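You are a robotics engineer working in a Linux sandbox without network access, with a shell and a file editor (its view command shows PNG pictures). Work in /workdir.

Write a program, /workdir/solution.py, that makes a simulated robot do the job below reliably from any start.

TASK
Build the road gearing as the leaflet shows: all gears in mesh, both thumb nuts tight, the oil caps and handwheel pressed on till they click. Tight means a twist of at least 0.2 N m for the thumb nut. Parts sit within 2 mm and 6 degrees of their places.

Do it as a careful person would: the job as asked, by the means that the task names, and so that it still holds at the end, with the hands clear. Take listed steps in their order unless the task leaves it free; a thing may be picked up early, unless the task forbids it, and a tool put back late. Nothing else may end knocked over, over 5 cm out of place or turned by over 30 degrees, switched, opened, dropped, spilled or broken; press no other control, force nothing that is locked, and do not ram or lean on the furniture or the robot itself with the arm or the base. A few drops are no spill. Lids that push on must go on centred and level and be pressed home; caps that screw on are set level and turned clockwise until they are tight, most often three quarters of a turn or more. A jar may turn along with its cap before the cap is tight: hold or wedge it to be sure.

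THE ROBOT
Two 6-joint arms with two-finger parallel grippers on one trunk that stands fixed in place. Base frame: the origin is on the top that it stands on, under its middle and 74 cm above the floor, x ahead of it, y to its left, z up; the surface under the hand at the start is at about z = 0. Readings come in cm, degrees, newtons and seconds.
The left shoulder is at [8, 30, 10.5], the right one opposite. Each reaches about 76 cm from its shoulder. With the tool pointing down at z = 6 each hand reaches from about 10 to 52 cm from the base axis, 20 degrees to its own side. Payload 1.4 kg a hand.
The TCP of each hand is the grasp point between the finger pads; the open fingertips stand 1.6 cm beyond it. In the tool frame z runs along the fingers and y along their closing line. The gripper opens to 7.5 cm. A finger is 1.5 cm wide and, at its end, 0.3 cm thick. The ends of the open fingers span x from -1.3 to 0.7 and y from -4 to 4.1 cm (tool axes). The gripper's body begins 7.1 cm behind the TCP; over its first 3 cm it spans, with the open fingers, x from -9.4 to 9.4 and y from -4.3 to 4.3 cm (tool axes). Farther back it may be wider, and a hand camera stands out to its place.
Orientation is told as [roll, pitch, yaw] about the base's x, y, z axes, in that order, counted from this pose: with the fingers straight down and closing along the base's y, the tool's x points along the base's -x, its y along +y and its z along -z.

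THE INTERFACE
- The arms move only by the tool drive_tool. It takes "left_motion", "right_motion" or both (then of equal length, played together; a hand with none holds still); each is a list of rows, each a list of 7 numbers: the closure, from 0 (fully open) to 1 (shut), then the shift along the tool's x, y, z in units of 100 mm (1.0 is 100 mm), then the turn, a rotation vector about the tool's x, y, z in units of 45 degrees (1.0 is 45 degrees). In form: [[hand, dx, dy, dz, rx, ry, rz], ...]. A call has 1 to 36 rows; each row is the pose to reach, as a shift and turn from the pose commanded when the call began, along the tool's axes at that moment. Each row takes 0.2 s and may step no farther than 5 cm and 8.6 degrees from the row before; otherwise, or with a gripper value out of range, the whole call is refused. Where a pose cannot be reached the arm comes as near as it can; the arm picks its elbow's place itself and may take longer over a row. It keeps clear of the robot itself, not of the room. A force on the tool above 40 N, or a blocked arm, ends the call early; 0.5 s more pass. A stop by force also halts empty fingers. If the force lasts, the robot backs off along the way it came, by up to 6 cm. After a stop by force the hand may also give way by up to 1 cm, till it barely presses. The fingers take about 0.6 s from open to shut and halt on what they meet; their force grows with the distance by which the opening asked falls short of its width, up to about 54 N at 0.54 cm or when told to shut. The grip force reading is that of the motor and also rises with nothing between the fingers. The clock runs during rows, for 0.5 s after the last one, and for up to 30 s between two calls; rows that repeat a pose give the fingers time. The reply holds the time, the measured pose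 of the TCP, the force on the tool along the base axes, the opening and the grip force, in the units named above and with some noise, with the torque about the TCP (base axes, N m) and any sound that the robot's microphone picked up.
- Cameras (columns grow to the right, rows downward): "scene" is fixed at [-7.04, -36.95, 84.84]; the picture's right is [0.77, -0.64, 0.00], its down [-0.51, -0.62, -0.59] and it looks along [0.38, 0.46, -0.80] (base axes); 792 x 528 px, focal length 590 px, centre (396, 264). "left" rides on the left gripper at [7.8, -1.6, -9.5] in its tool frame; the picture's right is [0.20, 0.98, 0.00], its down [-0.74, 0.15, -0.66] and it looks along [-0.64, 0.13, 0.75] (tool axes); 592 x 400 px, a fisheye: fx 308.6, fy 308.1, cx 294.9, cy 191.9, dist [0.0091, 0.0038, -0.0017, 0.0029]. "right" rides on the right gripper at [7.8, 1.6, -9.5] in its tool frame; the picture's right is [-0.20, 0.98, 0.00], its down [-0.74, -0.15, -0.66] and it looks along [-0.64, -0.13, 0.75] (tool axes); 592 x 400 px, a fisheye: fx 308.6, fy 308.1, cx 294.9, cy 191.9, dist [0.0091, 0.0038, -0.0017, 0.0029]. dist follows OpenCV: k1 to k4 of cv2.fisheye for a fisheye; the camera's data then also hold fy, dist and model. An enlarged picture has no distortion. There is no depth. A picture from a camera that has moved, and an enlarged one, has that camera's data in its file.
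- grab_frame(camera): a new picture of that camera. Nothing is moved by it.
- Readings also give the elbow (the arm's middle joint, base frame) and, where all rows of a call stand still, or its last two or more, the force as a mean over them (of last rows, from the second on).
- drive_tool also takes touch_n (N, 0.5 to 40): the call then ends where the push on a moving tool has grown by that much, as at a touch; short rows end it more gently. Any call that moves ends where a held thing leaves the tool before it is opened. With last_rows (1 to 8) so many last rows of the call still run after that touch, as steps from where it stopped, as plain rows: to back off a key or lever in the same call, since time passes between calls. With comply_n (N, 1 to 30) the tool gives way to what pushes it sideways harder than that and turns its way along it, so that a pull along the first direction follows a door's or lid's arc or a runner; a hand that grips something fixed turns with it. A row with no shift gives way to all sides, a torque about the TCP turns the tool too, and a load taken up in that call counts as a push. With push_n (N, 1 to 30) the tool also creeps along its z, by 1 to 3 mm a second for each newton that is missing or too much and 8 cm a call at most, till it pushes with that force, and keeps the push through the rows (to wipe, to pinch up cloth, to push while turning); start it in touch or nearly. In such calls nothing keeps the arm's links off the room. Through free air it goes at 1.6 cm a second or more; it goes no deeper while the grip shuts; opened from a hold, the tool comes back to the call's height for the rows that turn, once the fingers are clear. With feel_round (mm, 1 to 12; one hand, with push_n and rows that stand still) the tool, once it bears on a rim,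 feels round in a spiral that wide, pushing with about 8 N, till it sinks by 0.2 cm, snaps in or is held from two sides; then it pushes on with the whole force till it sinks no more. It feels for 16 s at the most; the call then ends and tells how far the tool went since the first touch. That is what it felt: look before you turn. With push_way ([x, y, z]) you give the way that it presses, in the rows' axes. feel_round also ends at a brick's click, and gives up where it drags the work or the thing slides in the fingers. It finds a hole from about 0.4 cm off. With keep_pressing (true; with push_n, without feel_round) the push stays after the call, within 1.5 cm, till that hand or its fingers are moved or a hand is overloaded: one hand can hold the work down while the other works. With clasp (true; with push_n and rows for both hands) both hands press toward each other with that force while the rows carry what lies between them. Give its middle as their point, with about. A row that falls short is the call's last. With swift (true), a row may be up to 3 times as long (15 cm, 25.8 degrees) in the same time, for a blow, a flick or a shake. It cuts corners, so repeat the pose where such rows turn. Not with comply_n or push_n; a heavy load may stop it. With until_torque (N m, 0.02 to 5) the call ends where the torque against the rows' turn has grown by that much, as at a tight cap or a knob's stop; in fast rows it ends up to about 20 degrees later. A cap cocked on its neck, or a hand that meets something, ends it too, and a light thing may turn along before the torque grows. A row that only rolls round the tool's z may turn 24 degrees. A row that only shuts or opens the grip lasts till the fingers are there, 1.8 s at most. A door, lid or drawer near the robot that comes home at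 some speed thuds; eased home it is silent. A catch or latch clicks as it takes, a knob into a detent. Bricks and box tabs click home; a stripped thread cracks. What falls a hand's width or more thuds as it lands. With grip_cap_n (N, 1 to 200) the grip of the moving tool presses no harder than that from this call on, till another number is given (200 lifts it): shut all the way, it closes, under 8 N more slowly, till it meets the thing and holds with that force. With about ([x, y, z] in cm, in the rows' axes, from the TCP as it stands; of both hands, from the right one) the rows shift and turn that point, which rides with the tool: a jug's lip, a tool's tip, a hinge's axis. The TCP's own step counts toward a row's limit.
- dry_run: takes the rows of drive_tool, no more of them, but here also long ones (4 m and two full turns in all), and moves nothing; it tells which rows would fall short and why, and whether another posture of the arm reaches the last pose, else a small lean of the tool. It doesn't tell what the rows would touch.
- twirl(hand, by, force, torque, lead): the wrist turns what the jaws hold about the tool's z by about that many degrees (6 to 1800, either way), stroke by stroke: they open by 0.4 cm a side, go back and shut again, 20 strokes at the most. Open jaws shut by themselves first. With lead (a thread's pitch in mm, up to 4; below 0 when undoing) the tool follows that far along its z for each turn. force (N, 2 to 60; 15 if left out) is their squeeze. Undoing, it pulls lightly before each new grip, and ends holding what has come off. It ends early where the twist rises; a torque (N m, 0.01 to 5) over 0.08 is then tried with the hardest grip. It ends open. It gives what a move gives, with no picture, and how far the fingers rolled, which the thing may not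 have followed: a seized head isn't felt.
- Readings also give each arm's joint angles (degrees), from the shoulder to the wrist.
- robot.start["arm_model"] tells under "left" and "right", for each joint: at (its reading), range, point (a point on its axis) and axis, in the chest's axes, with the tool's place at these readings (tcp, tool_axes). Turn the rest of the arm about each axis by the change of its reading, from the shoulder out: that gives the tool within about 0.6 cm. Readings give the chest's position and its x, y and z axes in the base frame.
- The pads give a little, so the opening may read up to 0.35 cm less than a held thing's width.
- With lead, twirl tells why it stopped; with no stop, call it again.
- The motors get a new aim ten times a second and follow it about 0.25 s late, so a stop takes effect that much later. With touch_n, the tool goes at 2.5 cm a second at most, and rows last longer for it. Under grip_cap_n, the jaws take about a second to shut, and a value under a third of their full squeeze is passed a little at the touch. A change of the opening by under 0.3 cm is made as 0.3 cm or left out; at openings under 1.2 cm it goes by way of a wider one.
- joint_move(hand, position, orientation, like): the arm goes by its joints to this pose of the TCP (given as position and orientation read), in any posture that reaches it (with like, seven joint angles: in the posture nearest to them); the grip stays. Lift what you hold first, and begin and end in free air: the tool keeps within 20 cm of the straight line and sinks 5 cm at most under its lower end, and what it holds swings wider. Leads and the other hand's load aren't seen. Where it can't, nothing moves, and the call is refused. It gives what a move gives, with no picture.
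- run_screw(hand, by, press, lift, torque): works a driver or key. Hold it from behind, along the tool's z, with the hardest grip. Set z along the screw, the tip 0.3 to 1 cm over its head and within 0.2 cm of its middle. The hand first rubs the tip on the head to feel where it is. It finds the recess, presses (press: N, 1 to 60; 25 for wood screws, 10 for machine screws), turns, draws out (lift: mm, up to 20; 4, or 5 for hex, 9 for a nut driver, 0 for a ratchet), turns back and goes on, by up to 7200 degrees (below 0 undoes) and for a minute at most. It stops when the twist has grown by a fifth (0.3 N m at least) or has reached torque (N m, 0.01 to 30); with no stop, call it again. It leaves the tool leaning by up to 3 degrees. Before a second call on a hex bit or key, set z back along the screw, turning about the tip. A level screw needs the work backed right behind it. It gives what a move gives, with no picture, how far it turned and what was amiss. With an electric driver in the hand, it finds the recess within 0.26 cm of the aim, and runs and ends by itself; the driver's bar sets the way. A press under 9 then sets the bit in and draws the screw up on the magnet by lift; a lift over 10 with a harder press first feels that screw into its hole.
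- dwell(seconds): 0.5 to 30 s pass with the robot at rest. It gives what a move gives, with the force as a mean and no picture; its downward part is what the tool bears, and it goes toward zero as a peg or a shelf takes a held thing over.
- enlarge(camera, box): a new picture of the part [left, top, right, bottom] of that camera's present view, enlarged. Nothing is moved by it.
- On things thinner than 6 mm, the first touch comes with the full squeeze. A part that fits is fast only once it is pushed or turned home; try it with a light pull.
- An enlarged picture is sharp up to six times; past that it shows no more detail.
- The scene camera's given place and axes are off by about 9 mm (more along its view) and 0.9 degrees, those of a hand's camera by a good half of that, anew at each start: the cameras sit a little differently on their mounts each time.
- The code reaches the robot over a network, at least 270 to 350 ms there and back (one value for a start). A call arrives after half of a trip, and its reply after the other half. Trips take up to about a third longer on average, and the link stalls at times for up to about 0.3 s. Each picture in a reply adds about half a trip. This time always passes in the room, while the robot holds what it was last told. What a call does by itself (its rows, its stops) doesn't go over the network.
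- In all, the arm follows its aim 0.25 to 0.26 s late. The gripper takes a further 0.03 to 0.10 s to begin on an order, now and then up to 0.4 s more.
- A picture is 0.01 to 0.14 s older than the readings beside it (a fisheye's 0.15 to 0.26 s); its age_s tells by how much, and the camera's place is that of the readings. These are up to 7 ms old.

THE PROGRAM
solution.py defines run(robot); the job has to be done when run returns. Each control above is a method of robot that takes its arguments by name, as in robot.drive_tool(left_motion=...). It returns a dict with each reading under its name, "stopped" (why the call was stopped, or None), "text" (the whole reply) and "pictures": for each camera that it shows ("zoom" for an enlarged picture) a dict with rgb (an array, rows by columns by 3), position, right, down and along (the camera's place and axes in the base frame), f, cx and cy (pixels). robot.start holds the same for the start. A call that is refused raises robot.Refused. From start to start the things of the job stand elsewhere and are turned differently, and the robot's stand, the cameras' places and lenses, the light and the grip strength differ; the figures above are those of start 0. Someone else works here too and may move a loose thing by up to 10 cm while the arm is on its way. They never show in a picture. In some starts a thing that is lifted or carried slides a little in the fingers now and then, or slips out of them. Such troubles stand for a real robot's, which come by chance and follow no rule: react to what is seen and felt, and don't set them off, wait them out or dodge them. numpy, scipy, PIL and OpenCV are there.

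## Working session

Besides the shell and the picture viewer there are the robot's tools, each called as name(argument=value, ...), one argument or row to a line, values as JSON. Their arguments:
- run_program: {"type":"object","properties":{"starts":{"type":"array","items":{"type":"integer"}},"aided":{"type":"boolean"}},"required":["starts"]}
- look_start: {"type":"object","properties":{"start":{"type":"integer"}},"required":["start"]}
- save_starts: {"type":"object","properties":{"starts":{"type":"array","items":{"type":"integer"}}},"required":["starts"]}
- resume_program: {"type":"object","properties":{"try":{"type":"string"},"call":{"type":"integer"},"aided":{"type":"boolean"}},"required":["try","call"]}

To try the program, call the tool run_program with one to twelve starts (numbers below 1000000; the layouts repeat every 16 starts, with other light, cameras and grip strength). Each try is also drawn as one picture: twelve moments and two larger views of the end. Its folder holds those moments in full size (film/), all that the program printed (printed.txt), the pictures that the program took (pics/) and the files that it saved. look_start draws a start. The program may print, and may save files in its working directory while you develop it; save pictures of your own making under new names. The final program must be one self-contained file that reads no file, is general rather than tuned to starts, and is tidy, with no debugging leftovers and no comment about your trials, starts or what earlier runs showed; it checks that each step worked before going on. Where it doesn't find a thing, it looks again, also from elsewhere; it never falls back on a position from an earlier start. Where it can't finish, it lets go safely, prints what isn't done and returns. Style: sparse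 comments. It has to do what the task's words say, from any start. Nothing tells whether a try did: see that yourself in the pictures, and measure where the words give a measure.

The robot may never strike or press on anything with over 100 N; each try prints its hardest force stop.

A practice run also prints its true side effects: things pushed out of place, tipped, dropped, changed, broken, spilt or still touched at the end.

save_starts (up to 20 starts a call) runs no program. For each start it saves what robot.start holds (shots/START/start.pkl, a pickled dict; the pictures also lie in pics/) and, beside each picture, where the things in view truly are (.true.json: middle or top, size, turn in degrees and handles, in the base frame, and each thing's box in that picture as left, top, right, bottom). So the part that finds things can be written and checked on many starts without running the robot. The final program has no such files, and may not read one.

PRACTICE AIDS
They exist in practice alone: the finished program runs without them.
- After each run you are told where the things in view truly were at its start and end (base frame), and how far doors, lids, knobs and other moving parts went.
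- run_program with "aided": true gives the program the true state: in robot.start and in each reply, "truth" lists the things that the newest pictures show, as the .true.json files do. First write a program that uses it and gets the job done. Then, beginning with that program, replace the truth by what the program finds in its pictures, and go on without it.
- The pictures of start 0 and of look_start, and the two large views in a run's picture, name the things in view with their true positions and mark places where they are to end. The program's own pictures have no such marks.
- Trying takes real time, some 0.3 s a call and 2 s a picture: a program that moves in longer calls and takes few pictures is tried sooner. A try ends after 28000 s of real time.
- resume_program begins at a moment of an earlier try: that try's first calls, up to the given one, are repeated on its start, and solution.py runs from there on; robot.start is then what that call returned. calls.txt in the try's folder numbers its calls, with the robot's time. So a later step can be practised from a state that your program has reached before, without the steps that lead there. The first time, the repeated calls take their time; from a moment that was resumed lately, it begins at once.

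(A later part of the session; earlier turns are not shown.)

```bash
cd /workdir && cat src/45_parts.py
```

```text
# ---------------------------------------------------------------- shapes of the parts

MODULE = 0.25
TOOTH = np.array([[-0.31, 0.215], [0.0, 0.185], [0.13, 0.14], [0.25, 0.075]])


def turned_edges(outline, eye, step, plain=()):
    """Creases and outlines, as seen from eye, of a section (radius, height) turned about z."""
    a, b = outline, np.roll(outline, -1, 0)
    normal = unit((b - a)[:, ::-1] * [1, -1])
    far, side, X, D = max(norm(eye[:2]), 1e-6), heading(eye), [np.zeros((0, 3))], [np.zeros((0, 3))]
    for k, (r, z) in enumerate(outline):
        if r > 0 and r not in plain:
            t = around(int(np.clip(2 * np.pi * r / step, 10, 44)))
            both = normal[[k - 1, k]]
            facing = both[:, :1] * (far * np.cos(t - side) - r) + both[:, 1:] * (eye[2] - z) > 0
            sharp, convex = both[0] @ both[1] < 0.8, both[0, 0] * both[1, 1] > both[0, 1] * both[1, 0]
            t = t[facing.all(0) & sharp | (facing[0] != facing[1]) & convex]
            X.append(r * ring(t) + z * EZ)
            D.append(ring(t + np.pi / 2))
        length = norm(b[k] - a[k])
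        if normal[k, 0] > 0.2 and length > 0.2 and r not in plain:
            c = (r - normal[k, 1] / normal[k, 0] * (eye[2] - z)) / far
            n = int(length / step) + 1
            along = a[k] + (np.arange(n)[:, None] + 0.5) / n * (b[k] - a[k])
            for t in side + np.arccos(c) * np.array([-1, 1]) if abs(c) < 1 else ():
                X.append(along[:, :1] * ring(t) + along[:, 1:] * EZ)
                D.append(np.tile(unit((b[k, 0] - r) * ring(t) + (b[k, 1] - z) * EZ), (n, 1)))
    return np.concatenate(X), np.concatenate(D)


def tooth_edges(teeth, z):
    pitch, rise = teeth * MODULE / 2, np.array([-0.14, 0.02, 0.16])
    width = [np.interp(rise + d, *TOOTH.T) for d in (0, 0.01)]
    flank = np.stack([pitch + rise, width[0], z + 0 * rise], 1)
    along = unit(np.stack([0.01 + 0 * rise, width[1] - width[0], 0 * rise], 1))
    X = np.concatenate([flank, flank * [1, -1, 1], [[pitch + MODULE, 0, z]]])
    D = np.concatenate([along, along * [1, -1, 1], [EY]])
    turns = pose(spin(EZ, around(teeth)))
    return apply(turns, X).reshape(-1, 3), apply(turns, D).reshape(-1, 3)


def circle_edges(centre, r, n):
    return centre + r * ring(around(n)), ring(around(n) + np.pi / 2)


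class Turned:
    """A part that is round about its z axis, with its foot at z = 0. Wheels are (teeth, low, high)."""
    likely = 0.38

    def __init__(self, name, colours, outline, grips, wheels=(), two_ended=False):
        self.name, self.colours, self.outline, self.grips = name, colours.split(), np.array(outline, float), grips
        self.wheels, self.two_ended = wheels, two_ended
        self.height = self.outline[:, 1].max()
        self.middle = self.height / 2 * EZ
        drums = [(max(a[0], b[0]), a[1], b[1]) for a, b in zip(outline, outline[1:]) if b[1] > a[1] + 0.2]
        drums += [((n + 2) * MODULE / 2, low, high) for n, low, high in wheels]
        self.drums = [(r, low if low > 0.2 else 0, high if high < self.height - 0.2 else self.height) for r, low, high in drums]
        self.solid = self.matt = Solid(drum(*d) for d in self.drums)
        self.radius = max(d[0] for d in self.drums)
        self.extent = np.hypot(self.radius, self.height / 2)
        self.skin = np.concatenate([np.zeros((1, 3))] + [r * ring(around(int(8 + 4 * r))) + z * EZ for r, low, high in self.drums
                                                         for z in np.linspace(low, high, int((high - low) / 1.2) + 2)])
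        section = np.zeros((450, 220), np.uint8)
        whole = self.outline * 50 + [10, 10]
        cv2.fillPoly(section, [np.where(whole[:, :1] > 10, whole, whole * [0, 1]).round().astype(np.int32)], 1)
        self.section = cv2.erode(section, np.ones((5, 5), np.uint8)) > 0

    def width(self, z):
        return 2 * max(r for r, low, high in self.drums if low <= z <= high)

    def contains(self, X):
        r, z = norm(X[..., :2]), X[..., 2]
        inside = self.section[np.clip(z * 50 + 10.5, 0, 449).astype(int), np.clip(r * 50 + 10.5, 0, 219).astype(int)]
        for k, (n, low, high) in enumerate(self.wheels):
            rise = r - n * MODULE / 2
            half = np.interp(rise, *TOOTH.T, right=0) - 0.03 if k == 0 else 9.0 * (rise < MODULE)
            inside |= (z > low + 0.03) & (z < high - 0.03) & (rise > -0.4) & (r * np.abs(wrap(heading(X), 2 * np.pi / n)) < half)
        return inside

    def edges(self, eye, step):
        parts = [turned_edges(self.outline, eye, step, [round(n * MODULE / 2 - 0.3, 2) for n, _, _ in self.wheels])]
        for n, low, high in self.wheels[:1]:
            near, back = (high - 0.03, low + 0.06) if eye[2] > low else (low + 0.03, high - 0.06)
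            X, D = tooth_edges(n, back)
            parts += [tooth_edges(n, near), (X[::2], D[::2])]
        return map(np.concatenate, zip(*parts))


class Bridge:
    """The bearing bridge, with the world's x and y as it is mounted."""
    name, colours, wheels, two_ended = 'bearing bridge', ['green'], (), False
    height, extent, radius, likely = 1.48, 14.0, 1.2, 0.33
    middle, half = np.array([0, -0.115, 0.4]), np.array([1.2, 13.815, 0.4])
    boss = np.array([[1.2, 0.8], [1.05, 0.8], [1.05, 1.48], [0.7, 1.48], [0.62, 1.4], [0.62, 0.8]])
    holes = [(STUD_Y[0], 0.44), (BUSH_Y[0], 0.62), (STUD_Y[1], 0.44)]
    solid = matt = Solid([slab(middle, half, 0.8)] + [drum(1.05, 0.8, 1.48, 0, y) for y in BUSH_Y[1:]])
    skin = np.concatenate([grid([-1.2, 1.2], np.linspace(-13.8, 13.6, 44), [0, 0.8]), grid([-0.8, 0.8], BUSH_Y[1:], [1.48])])

    def contains(self, X):
        off = np.hypot(X[..., 0], np.abs(X[..., 1:2] - BUSH_Y).min(-1))
        return (self.solid.distance(X, 0.1) < -0.04) & (off > 0.66)

    def edges(self, eye, step):
        t, y = around(24) + np.pi / 24, np.linspace(-12.9, 12.7, int(np.clip(12 / step, 24, 70)))
        rim = np.concatenate([np.sign(ring(t)) * (self.half - 0.8) + 0.8 * ring(t) + self.middle[1] * EY, grid([-1.2, 1.2], y, [0])])
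        along = np.concatenate([ring(t + np.pi / 2), np.tile(EY, (2 * len(y), 1))])
        parts = [(rim + z * EZ, along) for z in (0, 0.8)]
        parts += [circle_edges([0, y, 0.8 * (eye[2] > 0.4)], r, 16) for y, r in self.holes]
        for y in BUSH_Y[1:]:
            X, D = turned_edges(self.boss, eye - y * EY, step, [1.2])
            parts.append((X + y * EY, D))
        return map(np.concatenate, zip(*parts))


class Block:
    """The wooden block in which the axles and pillars come."""
    wheels, middle, half = (), np.array([0, 0, 1.0]), np.array([12.5, 6.0, 1.0])
    holes = np.concatenate([grid([-10.5], [-4.2, 0, 4.2], [2]), [[8, 3.5, 2]]])
    axles, pillars = grid([1.5], [-4.2, 0, 4.2], [0.4]), grid([-4.5], [-3.5, 3.5], [2])
    solid = Solid([slab(middle, half), drum(0.5, 2, 2.8, 9.5, -3.5)])
    marks = Solid([drum(0.7, 1.9, 2, x, y) for x, y, _ in holes] + solid.slabs[1:])

    def contains(self, X):
        return self.solid.distance(X, 0.1) < -0.04

    def edges(self, eye, step):
        long, short = grid(np.linspace(-12, 12, 40), [-6, 6], [2]), grid([-12.5, 12.5], np.linspace(-5.6, 5.6, 20), [2])
        parts = [(long, np.tile(EX, (80, 1))), (short, np.tile(EY, (40, 1)))] + [circle_edges(c, 0.7, 18) for c in self.holes]
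        return map(np.concatenate, zip(*parts))


def bored(outside, bore):
    top = outside[-1][1]
    return [(bore + 0.08, 0), *outside, (bore + 0.08, top), (bore, top - 0.08), (bore, 0.08)]


def tube(radius, height, bore):
    return bored([(radius - 0.05, 0), (radius, 0.05), (radius, height - 0.05), (radius - 0.05, height)], bore)


AXLE = Turned('stub axle', 'grey', [(0, 0), (0.44, 0), (0.6, 0.16), (0.6, 6.34), (0.44, 6.5), (0, 6.5)], [5.2, 4.2, 3.25], two_ended=True)
PINION = Turned('pinion shaft', 'yellow grey bright', [(0, 0), (0.44, 0), (0.6, 0.16), (0.6, 1.55), (1.2, 1.55), (1.2, 2.45), (0.9, 2.45), (0.9, 5.5),
                                 (0.6, 5.5), (0.6, 7.98), (0.43, 8.15), (0, 8.15)], [6.7, 4.4], [(12, 1.55, 2.45)])
SHORT = Turned('short spacer', 'yellow bright', tube(1, 1, 0.62), [0.85], two_ended=True)
TALL = Turned('tall spacer', 'yellow bright', tube(1, 2, 0.62), [1.2], two_ended=True)
DOUBLE = Turned('double gear', 'grey', bored([(3.2, 0), (3.2, 0.9), (1.2, 0.9), (1.2, 2), (1, 2), (1, 3.1), (0.95, 3.15)], 0.62), [2.88],
                [(28, 0, 0.9), (12, 0.9, 2)])
FINAL = Turned('final drive gear', 'grey', bored([(3.2, 0), (3.2, 0.9), (1.1, 0.9), (1.1, 2.1), (1.05, 2.15)], 0.62), [1.8], [(28, 0, 0.9)])
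PILLAR = Turned('pillar', 'grey', tube(0.8, 5.2, 0.44), [4.0, 2.6], two_ended=True)
NUT = Turned('thumb nut', 'yellow bright', bored([(0.72, 0), (0.72, 0.55), (1.36, 0.55), (1.36, 1.44)], 0.44), [1.2])
CAP = Turned('oil cap', 'yellow bright', [(0, 0), (0.5, 0), (0.6, 0.1), (0.6, 0.6), (0.75, 0.6), (0.85, 0.69), (0.85, 1.71), (0.76, 1.8),
                                          (0.69, 1.8), (0.56, 1.96), (0.38, 2.09), (0.2, 2.16), (0, 2.19)], [1.25])
WHEEL = Turned('handwheel', 'red', [(0.62, 0), (1, 0), (1, 1), (2.4, 1), (2.4, 1.77), (2.33, 1.84), (1.96, 1.84), (1.89, 1.63),
                             (1, 1.63), (0.9, 1.84), (0, 1.84), (0, 1.5), (0.62, 1.5)], [1.5])
BRIDGE, BLOCK = Bridge(), Block()
PINION.matt = Solid([drum(1.5, 1.55, 2.45), drum(0.9, 2.45, 5.5), drum(0.45, 8.05, 8.15)])
KIT = {PINION: 1, AXLE: 3, SHORT: 1, TALL: 1, DOUBLE: 2, FINAL: 1, PILLAR: 2, BRIDGE: 1, NUT: 2, WHEEL: 1, CAP: 3}
RIVAL = {SHORT: TALL, TALL: SHORT, DOUBLE: FINAL, FINAL: DOUBLE}


# ---------------------------------------------------------------- finding a part's pose

RAY_STEPS = np.concatenate([[0.06, 0.12], np.arange(0.2, 3, 0.14), np.arange(3, 11, 0.3)])


def outline_of(kind, view, blocked=None):
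    """The function that gives a part's visible contour at a pose; blocked tells which world points hide it."""
    def contour(T):
        eye = apply(inv(T), view.T[:3, 3])
        X, D = kind.edges(eye, 9 / np.clip(view.scale(apply(T, kind.middle)), 30, 70))
        keep = view.inside(view.project(apply(T, X)), -0.25 * view.h) & (np.abs((unit(eye - X) * D).sum(1)) < 0.97)
        X, D = X[keep], D[keep]
        rays = X[:, None] + RAY_STEPS[:, None] * unit(eye - X)[:, None]
        keep = ~kind.contains(rays[:, :34]).any(1)
        if blocked and keep.any():
            keep[keep] = ~blocked(apply(T, rays[keep])).any(1)
        return Contour(X[keep], D[keep])
    return contour


def agreement(view, T, c):
    return float(edge_scores(view, T[None], c, 1.3)[0]) if len(c.X) > 5 else 0.0


def tooth_phase(view, T, kind, wheel, blocked):
    """The turn about the part's axis at which a tooth of that wheel points along its x, and how plainly it shows."""
    n, _, high = wheel
    eye, turns = apply(inv(T), view.T[:3, 3]), np.linspace(-1, 1, 25)[:-1] * np.pi / n
    X, D = tooth_edges(n, high if eye[2] > high else wheel[1])
    rays = X[:, None] + RAY_STEPS[:, None] * unit(eye - X)[:, None]
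    keep = ~kind.contains(rays[:, 2:34]).any(1) & ~blocked(apply(T, rays)).any(1)
    if keep.sum() < 10:
        return 0.0, 0.0
    sigma = 0.04 * view.scale(T[:3, 3])
    scores = edge_scores(view, T @ pose(spin(EZ, turns)), Contour(X[keep], D[keep]), sigma)
    return turns[scores.argmax()], scores.max() - np.median(scores)


def locate(view, kind, T, span, doubt, blocked, axes=np.eye(3), effort=700):
    """Fits a part near pose T. Span is how far to search and doubt the prior's spread, as twists about its middle."""
    frame, cov = pose(axes, apply(T, kind.middle)), np.diag(np.square(doubt))
    size, contour = view.scale(frame[:3, 3]), outline_of(kind, view, blocked)
    c = contour(T)
    if len(c.X) < 8:
        return Fit(T, cov, 0.0, 0)
    some = np.argsort(scatter(len(c.X))[:, 0])[:130]
    roll = np.pi / kind.wheels[0][0] if kind.wheels else 0.0
    found = search(view, T, frame, Contour(c.X[some], c.D[some]), span, effort * (3 if roll else 1), roll)
    if roll:
        T = pose(aligning(found[:3, 2], T[:3, 2]) @ found[:3, :3], T[:3, 3])
        cov = cov + np.pad(np.outer(axes.T @ T[:3, 2], axes.T @ T[:3, 2]), (3, 0))
    reaches = np.maximum(np.array([0.11, 0.07, 0.04]) * size, [3, 2, 1.5])

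    def fit_from(start, reaches):
        fit = refine(view, start, frame, cov, contour, reaches, T)
        fit.score = agreement(view, fit.T, contour(fit.T))
        return fit
    fits = [fit_from(found, reaches)]
    # Close by, chamfers show as twin edges, of which the fit may have taken the wrong ones.
    if size > 45 and fits[0].support < 0.75 and not roll:
        fits += [fit_from(T, reaches)] + [fit_from(shifted(fits[0].T, view.T[:3, :3] @ d), reaches[[1, 2, 2]]) for d in 0.1 * ring(around(6))]
    return max(fits, key=lambda fit: fit.score + fit.support)
```

```bash
cd /workdir && cat src/50_arm.py src/55_plan.py
```

```text
# ---------------------------------------------------------------- an arm

ERROR_SPREAD = np.array([0.02, 0.012, 0.025, 0.045, 0.045, 0.045] + [0.55] * 3 + [0.007] * 3 + [1.8, 1.8, 1.0])
MODEL_NOISE = np.diag([0.1] * 3 + [0.25 * DEG] * 3) ** 2
LAG, CAUTION, UNREACHED = 0.2 * DEG, 0.8, 'out of reach'
STIFFNESS = 100 * np.array([80, 80, 80, 10, 10, 10.0])


class Arm:
    """One arm. Its poses are true ones in the world; error holds the joints' offsets, the camera's and the stand's."""

    def __init__(self, robot, name):
        self.robot, self.name, self.reply = robot, name, robot.start
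        model = robot.start['arm_model'][name]
        self.root = pose(p=np.add([*model['point'][0][:2], model['point'][1][2]], [0, 0, robot.start['chest position'][2]]))
        span = np.array(model['range'], float)[[0, 1, 3, 4, 5, 6]] - np.array([0, 0, 0, 0, 90, 0])[:, None]
        span *= np.sign([model['axis'][0][2], 1, 1, 1, 1, 1])[:, None]
        self.low, self.high = span.min(1) * DEG, span.max(1) * DEG
        self.low[2] = max(self.low[2], BEND + 8 * DEG)
        self.first = View(robot.start['pictures'][name])
        self.lens = inv(self.reading()) @ self.first.read
        self.station = np.eye(4)
        self.error, self.spread = np.zeros(15), np.diag(ERROR_SPREAD ** 2)
        self.sightings, self.mount_seen = [], None
        self.fix = np.eye(4)
        self.command = self.reading()
        self.opening, self.squeeze = FULL_GAP, None
        self.load = self.hold = self.held_gap = None
        self.clicked, self.shunned, self.caution, self.beside = False, [], CAUTION, Solid([])

    def get(self, key):
        return np.array(self.reply[f'{self.name}_{key}'], float)

    def reading(self):
        roll, pitch, yaw = self.get('orientation') * DEG
        return pose(spin(EZ, yaw) @ spin(EY, pitch) @ spin(EX, roll) @ DOWN, self.get('position'))

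    def read_joints(self, T):
        return pose_to_joints(inv(self.root) @ T)

    @property
    def q(self):
        return self.read_joints(self.reading())

    @property
    def gap(self):
        return float(self.get('finger_gap'))

    def base(self, error=None):
        return self.station @ self.root @ pose(p=(self.error if error is None else error)[12:])

    def mount(self, error=None):
        return twist((self.error if error is None else error)[6:12]) @ self.lens

    def forward(self, q, error=None):
        return self.base(error) @ joints_to_pose(q + (self.error if error is None else error)[:6])

    def inverse(self, T):
        return pose_to_joints(inv(self.base()) @ T) - self.error[:6]

    def slack(self, q):
        return np.nan_to_num(np.minimum(q - self.low, self.high - q).min(-1), nan=-1.0)

    @property
    def T(self):
        return self.forward(self.q) @ self.fix

    def strain(self, q, point, force):
        """How far beyond q the soft joints must aim for a point of the tool to push with that force."""
        here = apply(self.forward(q), point)
        return np.stack([(apply(self.forward(q + 1e-5 * d), point) - here) @ force for d in np.eye(6)], -1) / (1e-5 * STIFFNESS)

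    def camera_misfit(self, error, q, T):
        return untwist(inv(T) @ self.forward(q, error) @ self.mount(error))

    def calibrate(self):
        q, T, root = (np.array(a) for a in zip(*self.sightings))

        def residuals(e):
            r = (root @ self.camera_misfit(e, q, T)[..., None])[..., 0]
            r = r / np.maximum(1, norm(r) / 4)[:, None] ** 0.5
            seen = [] if self.mount_seen is None else self.mount_seen[1] @ (e[6:12] - self.mount_seen[0])
            return np.concatenate([r.ravel(), e / ERROR_SPREAD, seen])
        for _ in range(3):
            r = residuals(self.error)
            J = np.stack([(residuals(self.error + 1e-5 * d) - r) / 1e-5 for d in np.eye(15)], 1)
            self.spread = np.linalg.inv(J.T @ J)
            self.error = self.error - self.spread @ J.T @ r

    def sight_fingers(self, views):
        """Learns the camera's place from the open fingers, which stand still while the ground changes."""
        view = copy.copy(views[0])
        view.img, view.T = np.mean([v.img for v in views], 0), self.lens
        view.hidden, view.tensors = np.zeros_like(view.hidden), {}
        z = np.concatenate([np.linspace(1.35, -1.0, 16), np.linspace(-1.35, -3.5, 20)])
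        edge = [np.stack([0.6 + 0 * z, FULL_GAP / 2 + finger_thickness(z + dz), z + dz], 1) for dz in (0, 0.01)]
        X = np.concatenate([edge[0], grid([0.55], FULL_GAP / 2 + np.array([0.02, 0.08, 0.14]), [TIP])])
        D = np.concatenate([unit(edge[1] - edge[0]), np.tile(-EY, (3, 1))])
        c = Contour(np.concatenate([X, X * [1, -1, 1]]), np.concatenate([D, D * [-1, 1, -1]]))
        T = search(view, np.eye(4), np.eye(4), c, [1.6, 1.6, 1.6, 0, 0, 0], 4000)
        fit = refine(view, T, np.eye(4), np.diag(2 * ERROR_SPREAD[6:12]) ** 2, lambda _: c, [3, 2, 1.5], np.eye(4), 0.5)
        if fit.support > 0.7:
            self.mount_seen = untwist(inv(fit.T)), np.linalg.cholesky(np.linalg.inv(fit.cov)).T
        return fit

    def camera_doubt(self, q):
        T = self.forward(q) @ self.mount()
        J = np.stack([self.camera_misfit(self.error + 1e-5 * d, q, T) / 1e-5 for d in np.eye(15)], 1)
        return J @ self.spread @ J.T + MODEL_NOISE

    def picture(self, box=None):
        if box is None:
            view = View(self.robot.grab_frame(camera=self.name)['pictures'][self.name], self)
        else:
            view = View(self.robot.enlarge(camera=self.name, box=[int(round(b)) for b in box])['pictures']['zoom'], self)
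        view.q = self.read_joints(view.read @ inv(self.lens))
        view.T = self.forward(view.q) @ self.fix @ self.mount()
        return view

    def zoom(self, centre, radius):
        """An enlarged picture of a ball in the world, or None where it is out of view."""
        view = self.first
        view.T = self.T @ self.mount()
        size = np.array([view.w, view.h])
        uv, half = view.project(centre), np.clip(radius * view.scale(centre), 40, view.h / 2 - 1)
        if not view.inside(uv, 3):
            return None
        uv = np.clip(uv, half, size - half)
        return self.picture([*(uv - half), *(uv + half)])

    def shade(self, view):
        """Marks as hidden what the hand and its load cover in one of its own views."""
        tool = view.T @ inv(self.mount())
        for X in [*hand_hulls(self.gap), *(self.load.kind.solid.at(self.hold).corners() if self.load else ())]:
            view.paint(view.hidden, apply(tool, X), 0.012 * view.f[0])
        return view

    def localise(self, view):
        """Corrects the view and the arm's pose by the bed plate, if enough of it shows."""
        doubt = self.camera_doubt(view.q)
        vague = np.sqrt(np.trace(doubt[3:, 3:])) > 1.5 * DEG
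        believed, view.T = view.T, self.forward(view.q) @ self.mount()
        rough = find_bed(view, [0, 0], 22, yaws(3, 13, -12)) if vague else None
        fit = sight_bed(view, 2 * doubt, [40, 25, 14, 7, 4, 2.5, 2] if vague else [12, 6, 3.5, 2.5, 2], np.eye(4) if rough is None else rough)
        log('  bed', fit.count, fit.support)
        if fit.count < (200 if vague else 50) or fit.support < (0.7 if vague else 0.35):
            view.T = believed
            return False
        if fit.count > 140 and all(np.abs(view.q - s[0]).max() > 6 * DEG for s in self.sightings):
            self.sightings.append((view.q, fit.T, np.linalg.cholesky(np.linalg.inv(MODEL_NOISE + 4 * fit.cov)).T))
            self.calibrate()
        self.seen_at(view, fit.T)
        return True

    def seen_at(self, view, T):
        view.T, self.fix = T, inv(self.forward(view.q)) @ T @ inv(self.mount())

    def rows(self, poses):
        steps = untwist(inv(self.command) @ np.array(poses))
        wide = np.flatnonzero(norm(steps[:, 3:]) > 165 * DEG)
        return [[float(x) for x in (1 - self.opening / FULL_GAP, *(s[:3] / 10), *(s[3:] / (45 * DEG)))]
                for s in (steps[:wide[0]] if len(wide) else steps)]

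    def drive(self, poses, **options):
        """Plays poses (as the robot reads them), one a row. Returns why it stopped, or None."""
        poses = list(poses)
        if self.squeeze is not None:
            options['grip_cap_n'] = self.squeeze
        while poses:
            rows = self.rows(poses[:36])
            self.reply = self.robot.drive_tool(**{f'{self.name}_motion': rows}, **options)
            self.command, poses = poses[len(rows) - 1], poses[len(rows):]
            self.clicked |= any(sound in str(self.reply.get('heard')) for sound in ('snap', 'click'))
            stopped = self.reply['stopped'] or (UNREACHED if UNREACHED in self.reply['text'] else None)
            if stopped:
                log('  stopped:', stopped[:150], self.get('contact_force'))
                self.command = self.reading()
            if stopped == UNREACHED:
                self.caution = min(self.caution + 0.4, 2.0)
            if self.load and self.gap < self.held_gap - 0.5:
                raise Trouble(f'the {self.load.kind.name} slipped out of the fingers')
            if stopped:
                return stopped
        return None

    def play(self, path, pace=3.5, rest=1, **options):
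        """Follows a dense path of joint readings, easing in and out; pace is in cm a row."""
        poses = self.root @ joints_to_pose(path)
        hops = untwist(inv(poses[:-1]) @ poses[1:])
        effort = np.maximum(norm(hops[:, :3]) / pace, norm(hops[:, 3:]) / min(7.5 * DEG, pace * 4 * DEG))
        length = np.concatenate([[0], np.cumsum(effort + 1e-9)])
        n = int(np.ceil(length[-1])) + (2 if length[-1] > 1.5 else 0)
        speed = np.minimum(np.minimum(np.arange(1, n + 1), np.arange(n, 0, -1)) / 2, 1)
        marks = np.cumsum(speed) / speed.sum() * length[-1]
        q = np.stack([np.interp(marks, length, path[:, j]) for j in range(6)], 1)
        poses = list(self.root @ joints_to_pose(q))
        return self.drive(poses + poses[-1:] * rest, **options)

    def follow(self, path, pace, learn=0.45, **options):
        """Plays a path a little ahead of the joints' friction, and learns from where a free move comes to rest."""
        lead = LAG * np.clip(np.diff(path, axis=0) / np.abs(np.diff(path, axis=0)).max(1, initial=1e-9)[:, None] * 12, -1, 1)
        stopped = self.play(np.vstack([self.read_joints(self.command), path[1:] + lead]), pace, **options)
        if learn and not stopped:
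            felt = self.root @ joints_to_pose(self.q + lead[-1])
            self.command = self.command @ twist(learn * untwist(inv(self.command) @ felt))
        return stopped

    def travel(self, stops, pace=3.5):
        """Goes by joints through the given joint readings."""
        self.fix = np.eye(4)
        stopped = self.follow(joint_path([self.q, *stops]), pace)
        if stopped:
            raise Trouble(f'the {self.name} arm was stopped: {stopped}')

    def trace(self, poses, pace=1.5, **options):
        """Goes through true poses that lie close together."""
        path = self.inverse(np.array(poses) @ inv(self.fix))
        if self.slack(path).min() < 0:
            raise Trouble(f'the {self.name} arm is at its limit')
        return self.follow(path, pace, **options)

    def move(self, *stops, pace=1.5, **options):
        """Goes in straight lines through true poses."""
        return self.trace(line([self.T, *stops]), pace, **options)

    def lift(self, by):
        """Goes straight up, as far as the joints allow."""
        poses = shifted(self.T, np.linspace(0, by, 24)[:, None] * EZ)
        poses = poses[np.cumprod(self.slack(self.inverse(poses @ inv(self.fix))) > 0) > 0]
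        if len(poses) > 1:
            self.trace(poses, 1.0, learn=0)

    def sink(self, T, pace, **options):
        """Goes plumb down to T, without righting what it is off to the side."""
        return self.trace(line([shifted(T, max((self.T - T)[2, 3], 0.1) * EZ), T]), pace, **options)

    def approach(self, T, points, within=0.06, tries=3):
        """Comes down on T till points of the tool are where they belong, with the joints lagging as they will farther down."""
        for _ in range(tries):
            stopped = self.move(shifted(T, 0.6 * EZ), learn=0) or self.sink(T, 0.5, learn=0.75)
            if stopped:
                self.shunned.append(self.inverse(T))
                raise Trouble(f'the {self.name} arm was stopped: {stopped}')
            if np.max(norm((apply(self.T, points) - apply(T, points)) * [1, 1, 0.3])) < within:
                break

    def lean(self, q, point, forces):
        """Aims beyond the joint readings q, so that a point of the tool pushes down with these forces in turn."""
        return self.drive([self.root @ joints_to_pose(q + self.strain(q, point, -f * EZ)) for f in forces])

    def grip(self, opening, squeeze=None):
        self.opening, self.squeeze = float(np.clip(opening, 0, FULL_GAP)), squeeze or self.squeeze
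        return self.drive([self.command] * 2)


def joint_path(stops, step=1.5 * DEG):
    path = [np.array(stops[:1])]
    for a, b in zip(stops, stops[1:]):
        path.append(np.linspace(a, b, int(np.abs(b - a).max() / step) + 2)[1:])
    return np.concatenate(path)


def line(stops, step=0.4):
    poses = [stops[0]]
    for a, b in zip(stops, stops[1:]):
        d = untwist(inv(a) @ b)
        poses += list(a @ twist(np.linspace(0, d, int(max(norm(d[:3]), 12 * norm(d[3:])) / step) + 2)[1:]))
    return np.array(poses)


# ---------------------------------------------------------------- planning

PAD = np.array([0.02, 0.0, 1.0])
SPINS = pose(spin(EZ, around(24)))
FINGER_GUARD = np.array([[-0.6, 0, 0, 0.8], [-3.4, 0.6, -2.8, 0.9], [0.1, 0.5, -2.6, 0.9], [-5.2, 0.9, -5.3, 1.5], [0, 1.4, -5.6, 1.2],
                         [-8.7, 1.9, -6.3, 0.6]])
BODY_GUARD = np.array([[-7.7, 3.1, -7.8, 1], [-0.9, 2.7, -7.8, 1.4], [-7.4, 0.7, -8.3, 2.5], [-4.4, 0.5, -8.4, 3.3], [-5, 0, -16.6, 3]])
LENS_GUARD = np.array([[9.3, 1.4, -11.4, 0.5], [8.5, 2.3, -11.2, 0.9]])
FOOT_GUARD = np.array([0.85, 7.75, 4.8])


@dataclass(eq=False)
class Part:
    kind: object
    T: np.ndarray
    seat: object = None
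    sure: bool = False
    moves: int = 0

    @property
    def centre(self):
        return apply(self.T, self.kind.middle)


@dataclass(eq=False)
class Seat:
    """A part's place: its foot begins to engage at the height entry and comes to rest at z."""
    kind: object
    y: float
    z: float
    entry: float
    part: Part = None
    done: bool = False
    presses: int = 0

    @property
    def T(self):
        return pose(p=[0, self.y, self.z])


@dataclass
class Grasps:
    """Tool poses in a part's frame, with the width held, a cost and the pitch in degrees for each."""
    G: np.ndarray
    width: np.ndarray
    cost: np.ndarray
    pitch: np.ndarray


@functools.cache
def grasps_of(kind):
    rows = []
    if kind is BRIDGE:
        for y, yaw, pitch, back in itertools.product((0.5, 3.0, -2.0), (90, -90), range(-30, 31, 6), (-0.5, -0.1, 0.3, 0.5)):
            R = tool_pose([0, 0, 0], yaw * DEG, pitch * DEG)[:3, :3]
            rows.append((pose(R, [0, y, 0.45] - R @ (PAD + back * EZ)), 2.4, abs(y - 0.5) / 2 + 2 * back + 1, pitch))
    else:
        for (k, z), pitch, back in itertools.product(enumerate(kind.grips), np.arange(-90, 91, 6), (0, 0.22, 0.42)):
            R = tool_pose([0, 0, 0], 0, pitch * DEG)[:3, :3]
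            rows.append((pose(R, z * EZ - R @ (PAD + back * EZ)), kind.width(z), 0.7 * k + 2 * back, pitch))
    fits = [(kind.solid.distance(apply(G, balls(w + 0.7)[:, :3])) - balls(w + 0.7)[:, 3]).min() > 0.12 for G, w, *_ in rows]
    return Grasps(*(np.array(column) for column in zip(*itertools.compress(rows, fits))))


@functools.cache
def sized_balls(gap):
    return hand_balls(gap)


def balls(gap):
    return sized_balls(round(float(gap), 1))


def to_segment(P, a, b):
    a, b = np.asarray(a, float)[..., None, :], np.asarray(b, float)[..., None, :]
    t = np.clip(((P - a) * (b - a)).sum(-1) / ((b - a) ** 2).sum(-1), 0, 1)
    return norm(P - a - t[..., None] * (b - a))


def to_box(P, half):
    return norm(np.maximum(np.abs(P) - half, 0))


def self_room(arm, q, gap):
    """How far the joint readings q keep the hand beyond the margin that the robot keeps to its own body."""
    half = np.concatenate([FINGER_GUARD + [0, gap / 2, 0, 0], BODY_GUARD])
    hand = np.concatenate([half, half * [1, -1, 1, 1], LENS_GUARD * [1, np.sign(arm.lens[1, 3]), 1, 1]])
    root, r, rooms = arm.root[:3, 3], np.append(hand[:, 3], np.full(8, 4.7)), []
    for Q, allowance in ((q, 0.0), (q + arm.error[:6], 0.5)):
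        limbs, P = limb_points(Q), apply(joints_to_pose(Q), hand[:, :3])
        own = np.min([to_box(P + root[2] * EZ, FOOT_GUARD) - 3.2, to_box(P @ spin(EZ, Q[:, 0]) - EX, [0.6, 3.8, 0.6]) - 2.3,
                      to_segment(P, (SHOULDER + 0.4) * ring(Q[:, 0]), limbs[:, 2]) - 4.4], 0)
        P = np.concatenate([P, limbs[:, 2:]], 1) + root
        other = P - root * [1, -1, 0]
        rest = np.min([to_box(other, FOOT_GUARD) - 3.2, corner_distance(norm(other[..., :2]) - 4.1, np.abs(other[..., 2] - root[2]) - 0.6) - 2.3,
                       corner_distance(norm(P[..., :2]) - 5.1, P[..., 2] - 5.6),
                       to_segment(P, [0.3, 0, 8.7], [-17, 0, 70]) - 3.4], 0)
        rooms += [d.min(1) + allowance for d in (own - hand[:, 3], rest - r, norm(P[:, -8:, :2]) - 8.6)]
    return np.min(rooms, 0) - arm.caution


def room(arm, q, solid, gap, laden=False):
    """Spare room of the arm (and its load) at joint readings q; more is asked far from the pads."""
    hand = balls(gap)
    if laden and arm.load:
        hand = np.concatenate([hand, np.pad(apply(arm.hold, arm.load.kind.skin), ((0, 0), (0, 1)))])
    need = hand[:, 3] + 0.08 + 0.07 * norm(hand[:, :3] - PAD) * (hand[:, 3] > 0)
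    spare = (solid.distance(apply(arm.forward(q), hand[:, :3]), 8.5) - need).min(1)
    limbs = apply(arm.base(), limb_points(q + arm.error[:6]))
    return np.minimum(spare, solid.distance(limbs, 9.0).min(1) - 5.5)


def stand_solid(arm):
    """The arm's column, its foot plate and the mast."""
    x, y, z = arm.root[:3, 3]
    mast = Solid([drum(5.4, 0, 4), drum(4.6, 4, 10), rod(np.array([1, 0, 5.0]), np.array([-16, 0, 70.0]), 2.8, 0), slab([-12, 0, 68], [4, 6, 4])])
    return (Solid([drum(4.6, -z, 2), slab([0, 0, 0.2 - z], [3.9, 10.2, 0.2])]) + mast.at(pose(p=[-x, -y, -z]))).at(arm.base())


def rod(a, b, radius, beyond):
    return pose(aligning(EZ, unit(b - a)), (a + b) / 2), np.array([radius, radius, norm(b - a) / 2 + beyond, radius])


def arm_solid(arm, q=None):
    q = arm.q if q is None else q
    true = q + arm.error[:6]
    limbs, bend = limb_points(true), true[1] + true[2]
    crook = limbs[2] + 6 * (np.sin(bend) * EZ - np.cos(bend) * ring(true[0]))
    shoulder, elbow, crook, wrist, hand = apply(arm.base(), [SHOULDER * ring(true[0]), limbs[2], crook, limbs[7], limbs[9]])
    return (Solid([rod(shoulder, elbow, 4.6, 3), rod(elbow, crook, 5.8, 3.8), rod(crook, wrist, 5, 3.5), rod(wrist, hand, 5, 3)])
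            + Solid([slab([-4.4, 0, -11.5], [5.6, 5.5, 7]), slab([-2.2, 0, -1.5], [3.2, 4.6, 3.2]),
                     slab([5, 0, -11], [5.5, 3.5, 3])]).at(arm.forward(q)))


def reach_costs(arm, poses, solid, gaps, lifts, give=0.0):
    """For each tool pose, a cost (inf if it can't be) of standing there and at the given lifts above it."""
    cost, solid = np.zeros(len(poses)), solid + arm.beside
    for level, lift in enumerate(lifts):
        alive = np.flatnonzero(cost < np.inf)
        q = arm.inverse(pose(p=np.multiply.outer(np.broadcast_to(lift, len(poses))[alive], EZ)) @ poses[alive])
        slack = arm.slack(q)
        for bad in arm.shunned:
            slack[np.abs(q - bad).max(1) < 9 * DEG] = 0
        stretch = np.clip(1 - q[:, 2] / (70 * DEG), 0, 1)
        cost[alive] += np.where(slack > 3.5 * DEG, np.clip(1 - slack / (14 * DEG), 0, 1) * 0.8 + 0.5 * stretch, np.inf)
        alive, q = alive[slack > 3.5 * DEG], q[slack > 3.5 * DEG]
        for gap in np.unique(gaps[alive]):
            pick = gaps[alive] == gap
            own, spare = self_room(arm, q[pick], gap) + 2 * give, room(arm, q[pick], solid, gap)
            cost[alive[pick]] += np.where((own > 0) & (spare > 0), np.clip(1 - own / 3, 0, 1) * 1.5
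                                          + np.clip(1 - spare / (0.8 if level else 0.4), 0, 1), np.inf)
    return cost


def find_route(arm, goal, solid, margin=1.3):
    """Joint readings to pass on a clear way to goal, or None. Near its ends the way may be as narrow as they are."""
    ends, gap = np.array([arm.q, goal]), max(arm.gap, arm.opening)
    at_ends, own_at_ends, corners = room(arm, ends, solid, gap, True), self_room(arm, ends, gap), [[0, 0, 1.6], [8, 0, -10], [-9, 0, -8]]

    def clear(Q, ease):
        P = apply(arm.forward(Q), corners)
        away = np.stack([norm(P - end).max(1) for end in apply(arm.forward(ends), corners)], 1)
        need = np.minimum((at_ends - 0.15 + 0.2 * ease * away).min(1), margin * ease ** 0.5)
        own = np.minimum((own_at_ends - 0.3 + 0.15 * ease * away).min(1), 2.0 * ease ** 0.5)
        return (self_room(arm, Q, gap) > own) & (room(arm, Q, solid, gap, True) > need)

    T, rng = arm.forward(ends), np.random.default_rng(0)
    lifted = [arm.inverse(S) for d in (3, 7) for S in (shifted(T, d * EZ), T @ pose(p=-d * EZ))]
    stops = [Q - angle * DEG * np.eye(6)[1] for Q in [ends] + lifted for angle in ((10, 22, 36) if Q is ends else (0, 16))]
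    share, spread = rng.uniform(-0.3, 1.3, (500, 1)).clip(0, 1), rng.uniform(0.3, 1.3, (500, 1))
    strewn = ends[0] + share * (goal - ends[0]) + spread * rng.normal([0, -14, -8, 0, 0, 0], [14, 14, 14, 25, 22, 25], (500, 6)) * DEG
    for count, ease in ((0, 1.0), (200, 1.0), (500, 0.25)):
        nodes = np.concatenate(stops + [strewn[:count]])
        nodes = nodes[arm.slack(nodes) > DEG]
        nodes = np.concatenate([ends, nodes[clear(nodes, ease)]])
        lengths, passed = (np.abs(nodes[:, None] - nodes) * [1.5, 2, 1.5, 1, 1, 1]).max(2) + 0.1, set()
        for _ in range(400):
            before, route = dijkstra(lengths, indices=1, return_predecessors=True)[1], [0]
            while before[route[-1]] >= 0:
                route.append(before[route[-1]])
            if len(route) == 1:
                break
            for a, b in zip(route, route[1:]):
                path = joint_path(nodes[[a, b]], 2 * DEG)[1:]
                if (a, b) not in passed and not (clear(path[::4], ease).all() and clear(path, ease).all()):
                    lengths[a, b] = lengths[b, a] = np.inf
                    break
                passed.add((a, b))
            else:
                return list(nodes[route[1:]])
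    return None
```

```bash
cd /workdir && sed -n 1,300p src/60_hands.py
```

```text
# ---------------------------------------------------------------- moving about and looking

class Lookout(Bench):
    """Moves the arms clear of all things, and looks with their cameras."""

    def other(self, arm):
        return self.arms[arm is self.arms[0]]

    def stance(self, arm, swing=48, bends=(-12, 78, 62)):
        return np.array([np.sign(arm.root[1, 3]) * swing, *bends, 0, 0]) * DEG

    def park(self, arm):
        if np.abs(arm.q - self.stance(arm)).max() > 3 * DEG:
            self.go(arm, self.stance(arm), make_way=False)

    def go(self, arm, q, margin=1.3, make_way=True):
        other = self.other(arm)
        if make_way:
            self.park(other)
        stops = find_route(arm, q, self.solid() + arm_solid(other).widened(1.2), margin)
        arm.shunned.append(q)
        if stops is None:
            raise Trouble(f'there is no clear way for the {arm.name} arm')
        arm.travel(stops, 3.0 if arm.load else 4.0)
        arm.shunned.pop()

    @contextlib.contextmanager
    def arms_aside(self, rank=0):
        """Swings the parked arms to where they hide least from the scene camera, or to a stance of that rank."""
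        view = View(self.robot.start['pictures']['scene'])
        uv = view.project(grid(np.arange(2, 58, 2), np.arange(-46, 48, 2), [1]))
        for arm in self.arms:
            stances = [self.stance(arm, swing, bends) for bends in ((-12, 78, 62), (12, 52, 65)) for swing in (48, 22, 70, 90, 115)]
            hidden = [view.sample(uv, view.cover(arm_solid(arm, q).at(inv(arm.station))))[view.inside(uv)].mean() for q in stances]
            arm.travel([stances[np.argsort(hidden + 0.003 * np.arange(len(stances)))[rank]]])
        try:
            yield
        finally:
            for arm in self.arms:
                arm.travel([self.stance(arm)])

    def survey(self):
        """Gets to know the bench and the arms."""
        for arm in self.arms:
            arm.travel([arm.inverse(tool_pose(arm.T[:3, 3] + [-8, 0, 3], 0, -5 * DEG)), self.stance(arm)])
        for rank in (0, 2, 4, 6, 8, 1, 3):
            with self.arms_aside(rank):
                if self.find_station():
                    self.find_leaflet()
                    self.explore(self.scene_view(), self.scene_view)
                    break
        else:
            raise Trouble('the bed is not to be seen')
        self.set_fence(PINION.height)
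        for arm in self.arms:
            self.calibrate(arm)
        self.mind_each_other()
        for _ in range(3):
            if self.block is None:
                self.search(AXLE)
        self.look_round()
        self.set_fence(PINION.height)
        self.sweep()
        self.set_fence()

    def mind_each_other(self):
        for arm, other in (self.arms, self.arms[::-1]):
            arm.beside = arm_solid(other, self.stance(other)).widened(1.5)

    def set_fence(self, height=0.0):
        """Keeps the arms over the area that the job's own things take up, and above that height."""
        station = self.arms[0].station
        P = apply(inv(station), [np.zeros(3), *(p.centre for p in self.parts)])
        far, left, right = max(P[:, 0].max() + 10, 66), max(P[:, 1].max() + 10, 55), min(P[:, 1].min() - 10, -55)
        walls = [slab([far + 20, 0, 40], [20, 150, 40]), slab([40, left + 20, 11], [60, 20, 11]), slab([40, right - 20, 11], [60, 20, 11])]
        self.fence = Solid(walls + ([slab([40, 0, 0], [40, 60, height])] if height else [])).at(station)

    def calibrate(self, arm):
        """Looks at the bed from several postures to learn where the hand truly is."""
        s = scatter(4000)
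        poses = tool_pose(s[:, :3] * [10.5, 22, 3.2] + [-2.5, 0, 16.7], s[:, 3] * np.pi, s[:, 4] * 35 * DEG)
        uv = arm.first.pixels(apply(inv(poses @ arm.mount()), grid([-4, 4], [-14, 0, 14], [PLATE[2]])))
        Q = arm.inverse(poses[(arm.first.inside(uv, 15) & (uv[..., 1] < 0.58 * arm.first.h)).sum(1) >= 5])
        Q = Q[arm.slack(Q) > 3 * DEG]
        Q = Q[(room(arm, Q, self.solid(), FULL_GAP) > 2.5) & (self_room(arm, Q, FULL_GAP) > 3)]
        tried, views = [], []
        while len(arm.sightings) < 7 and len(tried) < min(14, len(Q)):
            novelty = np.min([norm(Q - q) for q in tried], 0) if tried else -norm(Q - np.median(Q, 0))
            tried.append(Q[novelty.argmax()])
            with contextlib.suppress(Trouble):
                self.go(arm, tried[-1], 3.0)
                views.append(arm.picture())
                arm.localise(views[-1])
                note('calibrate', views[-1])
        if len(arm.sightings) < 3:
            raise Trouble(f'the {arm.name} hand could not make out the bed')
        arm.sight_fingers(views)
        arm.calibrate()
        log('calibrated', arm.name, len(tried), arm.mount_seen is not None, arm.error[:6] / DEG, arm.error[6:9], arm.error[12:])

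    def stand_over(self, target, distance, shun=None):
        """Brings a hand's camera to look down on the target, if need be from elsewhere than the place shun."""
        A = grid(around(24), np.arange(-45, 46, 15) * DEG, np.arange(-30, 31, 15) * DEG, [1, 1.35])
        R, options = spin(EZ, A[:, 0]) @ spin(EY, A[:, 1]) @ spin(EX, A[:, 2]) @ DOWN, []
        for arm in self.arms:
            poses = pose(R, target) @ pose(p=-apply(arm.mount(), distance * A[:, 3:] * unit([0, -0.3, 1])))
            eye, Q = apply(poses, arm.mount()[:3, 3]), arm.inverse(poses)
            cost = reach_costs(arm, poses, self.solid().widened(1.0), np.full(len(R), FULL_GAP), (0.0, -1.0)) + 2 * A[:, 3]
            cost += 8 * (1 - unit(eye - target)[:, 2]) + 0.4 * np.abs(Q - arm.q).max(1) + 0.5 * (arm is not self.active())
            cost += 0 if shun is None else 5 * (norm(eye - shun) < 0.5 * distance)
            options += [(cost[k], arm, Q[k]) for k in np.argsort(cost)[:4] if cost[k] < np.inf]
        for _, arm, q in sorted(options, key=lambda o: o[0]):
            with contextlib.suppress(Trouble):
                arm.opening = FULL_GAP
                self.go(arm, q)
                return arm
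        raise Trouble('no hand can look there')

    def active(self):
        return max(self.arms, key=lambda arm: np.abs(arm.q - self.stance(arm)).max())

    def explore_with(self, arm):
        def masked(view):
            if view is not None:
                limbs = Solid(arm_solid(arm).slabs[:2])
                view.hidden = view.cover(limbs + arm_solid(self.other(arm)) + sum(map(stand_solid, self.arms), Solid([])), 4)
                return arm.shade(view)
        view = masked(arm.picture())
        note('explore', view)
        self.explore(view, lambda X, margin: masked(arm.zoom(X.mean(0), norm(X - X.mean(0)).max() + margin)))

    def sweep(self, wanted=tuple(KIT), near=None):
        """Looks with the hands' cameras wherever the table has not been seen bare, till the wanted kinds are all known."""
        P = self.cells
        weight = self.in_range(P) * np.exp(-(norm(P) / 35) ** 2 if near is None else -norm(P - near) / 12)
        for _ in range(14):
            if not set(wanted) & set(self.missing()):
                return
            known = self.furniture + self.things() + sum(map(stand_solid, self.arms), Solid([]))
            unseen = swell(~self.bare & (known.distance(P + 0.2 * EZ, 1.0) > 0.3), -2) * weight
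            hope = cv2.GaussianBlur(np.float32(np.sqrt(cv2.GaussianBlur(unseen, (0, 0), 6))), (0, 0), 8) * (unseen > 0)
            if hope.max() <= 0:
                return
            target = P.reshape(-1, 3)[hope.argmax()]
            weight = weight * np.where(norm(P - target) < 6, 0.02, 1)
            log('sweep', target, [kind.name for kind in self.missing()])
            with contextlib.suppress(Trouble):
                self.explore_with(self.stand_over(target, 26))

    def look_round(self):
        """Explores the whole table anew with the scene camera."""
        for arm in self.arms:
            self.park(arm)
        self.bare = None
        with self.arms_aside():
            self.explore(self.scene_view(), self.scene_view)

    def search(self, kind):
        """Looks for a kind of part that is not where it was thought to be, first round that place."""
        near = self.last_seen.get(kind)
        if near is not None:
            with contextlib.suppress(Trouble):
                self.explore_with(self.stand_over(near, 24))
        if kind in self.missing():
            self.look_round()
            self.sweep([kind], near)

    def sight(self, arm):
        """Corrects the arm's pose by the bridge once that is mounted, else by the bed."""
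        view = arm.shade(arm.picture())
        bridge = next((p for p in self.parts if p.kind is BRIDGE and p.seat), None)
        if bridge:
            start = view.T = arm.forward(view.q) @ arm.mount()
            fit = refine(view, bridge.T, start, 2 * arm.camera_doubt(view.q), outline_of(BRIDGE, view, self.blocker(view, bridge)),
                         [8, 5, 3, 2, 1.5], noise=0.7)
            log('  bridge', fit.count, fit.support)
        if bridge and fit.count > 40 and fit.support > 0.3:
            arm.seen_at(view, bridge.T @ inv(fit.T) @ start)
        else:
            arm.localise(view)
        log('  sight', arm.fix[:3, 3], rotvec(arm.fix[:3, :3]) / DEG)
        note('sight', view)

    def close_view(self, arm, kind, T, margin):
        view = arm.picture() if kind is BRIDGE else arm.zoom(apply(T, kind.middle), kind.extent + margin)
        if view is None:
            raise Trouble(f'the {kind.name} is out of view')
        return view

    def recheck(self, arm, part, unsure=False):
        """Measures a loose part from close by; one that isn't there is forgotten."""
        view = self.close_view(arm, part.kind, part.T, 2.5)
        kinds = [part.kind] + [RIVAL[k] for k in [part.kind] if k in RIVAL and not part.sure]
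        fits = [self.fit_loose(view, kind, part.T, (1.0, 0.35), self.blocker(view, part), unsure) for kind in kinds]
        best = int(np.argmax([fit.score - 0.03 * k for k, fit in enumerate(fits)]))
        kind, T = kinds[best], fits[best].T
        note('look', view, kind, fits[best])
        log('  look', [fit.score for fit in fits], apply(T, kind.middle) - part.centre)
        if fits[best].score < (0.3 if self.was_refuted(kind, T) else kind.likely):
            self.refuted.append(Part(part.kind, part.T))
            self.forget(part)
            raise Trouble(f'the {kind.name} is not where it was')
        if not is_long(kind, T):
            # The part rests at a known height, so it is the hand that is too high or low.
            slip = (part.T - T)[2, 3] * EZ
            T = shifted(T, slip)
            arm.seen_at(view, shifted(view.T, slip))
        part.kind, part.T, part.sure = kind, T, True
        return view

    def forget(self, part):
        self.parts.remove(part)
        self.last_seen[part.kind] = part.centre * [1, 1, 0]

    def inspect(self, part):
        """Looks at a loose part from above, where it shows how it lies."""
        arm = self.stand_over(part.centre, 24 if part.kind is BRIDGE else 16)
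        view = self.recheck(arm, part, True)
        if part.kind.extent > 3:
            part.T = touch_down(part.kind, part.T, view.T[:3, 3] - part.centre, self.solid(part))


# ---------------------------------------------------------------- taking and putting

@dataclass
class Way:
    """How an arm can hold a part at pose T: for each grasp a cost and the tool's pose."""
    arm: Arm
    T: np.ndarray
    cost: np.ndarray
    poses: np.ndarray
    spare: float


@dataclass
class Plan:
    """One grasp that takes a part from the pose start to goal, which is a seat's or a spare place on the table."""
    arm: Arm
    part: Part
    start: np.ndarray
    goal: np.ndarray
    width: float
    pick: np.ndarray
    place: np.ndarray
    cost: float
    hold: np.ndarray
    opening: float
    seat: Seat = None


def hover_lift(kind, T, poses, least):
    return np.maximum(apply(T, kind.skin)[:, 2].max() + 1.4 - apply(poses, TIP * EZ)[..., 2], least)


def equivalents(kind, T):
    """The same pose with the upper end on top (either, if it lies) and x in the plumb plane through the axis."""
    if kind is BRIDGE:
        return [T]
    ends = [T, T @ pose(spin(EX, np.pi), kind.height * EZ)][:1 + kind.two_ended]
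    if not lies(kind, T):
        return [max(ends, key=lambda S: S[2, 2])]
    across = [unit(np.cross(EZ, S[:3, 2])) for S in ends]
    return [pose(np.stack([np.cross(y, S[:3, 2]), y, S[:3, 2]], 1), S[:3, 3]) for S, y in zip(ends, across)]


def carried_over(kind, before, after, T):
    """A tool pose moved along with a part."""
    if kind is BRIDGE:
        return after @ inv(before) @ T
    a, b = before[:3, 2], after[:3, 2]
    return pose(aligning(a, b * np.sign(a @ b)), apply(after, kind.middle)) @ pose(p=-apply(before, kind.middle)) @ T


def way_to_hold(arm, kind, T, solid, least_lift, spare, wanted=True):
    grasps = grasps_of(kind)
    poses = T @ (np.eye(4)[None] if kind is BRIDGE else SPINS)[None] @ grasps.G[:, None]
    usable = (np.abs(poses[..., 2, 1]) < (0.55 if kind is BRIDGE else 0.16)) & (poses[..., 2, 2] < 0.1) & np.reshape(wanted, (-1, 1))
    P, costs = poses[usable], np.full(usable.shape, np.inf)
    lift = hover_lift(kind, T, P, least_lift)
    gaps = np.broadcast_to(np.minimum(grasps.width[:, None] + spare, FULL_GAP), usable.shape)[usable]
    slant = np.minimum((np.arccos(-P[:, 2, 2].clip(-1, 1)) / (35 * DEG)) ** 2, 2.5)
    costs[usable] = reach_costs(arm, P, solid, gaps, (0.0, lift, lift / 2)) + slant + 4 * np.abs(P[:, 2, 1]) * (kind is not BRIDGE)
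    return Way(arm, T, costs.min(1), poses[np.arange(len(poses)), costs.argmin(1)], spare)


def odd_grasps(kind, T, spare):
    """Tool poses strewn widely over a part at T. With each: how the shut fingers hold it, the width, the opening and a cost."""
    s = scatter(12000)
    point = apply(T, np.take(kind.grips, np.arange(len(s)), mode='wrap')[:, None] * EZ)
    widths = np.take([kind.width(z) for z in kind.grips], np.arange(len(s)), mode='wrap')
    yaw, askew, endwise = s[:, 0] * np.pi, 0 * widths, (s[:, 5] > 0.5) & (kind is CAP) & lies(kind, T)
    if lies(kind, T):
        askew = s[:, 6] * 32 * DEG * (kind is CAP) * ~endwise
        yaw = heading(T[:3, 2]) + np.pi * (s[:, 0] > 0) + askew + np.pi / 2 * endwise
        point[endwise], widths[endwise] = apply(T, kind.middle), kind.height
    roll, pitch = s[:, 1] * np.where(lies(kind, T) & ~endwise, 20, 7) * DEG, (50 * s[:, 2] - 8) * DEG
    R = spin(EZ, yaw) @ spin(EX, roll) @ spin(EY, pitch) @ DOWN
    poses = pose(R, point) @ pose(p=-PAD - np.stack([0.3 * s[:, 3] * ~endwise, 0 * yaw, 0.2 + 0.2 * s[:, 4]], 1))
    holds = inv(poses) @ pose(spin(EZ, askew), point) @ pose(p=-point) @ T
    openings = np.round((widths + spare + 1.1 * np.abs(askew)) * 5) / 5
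```

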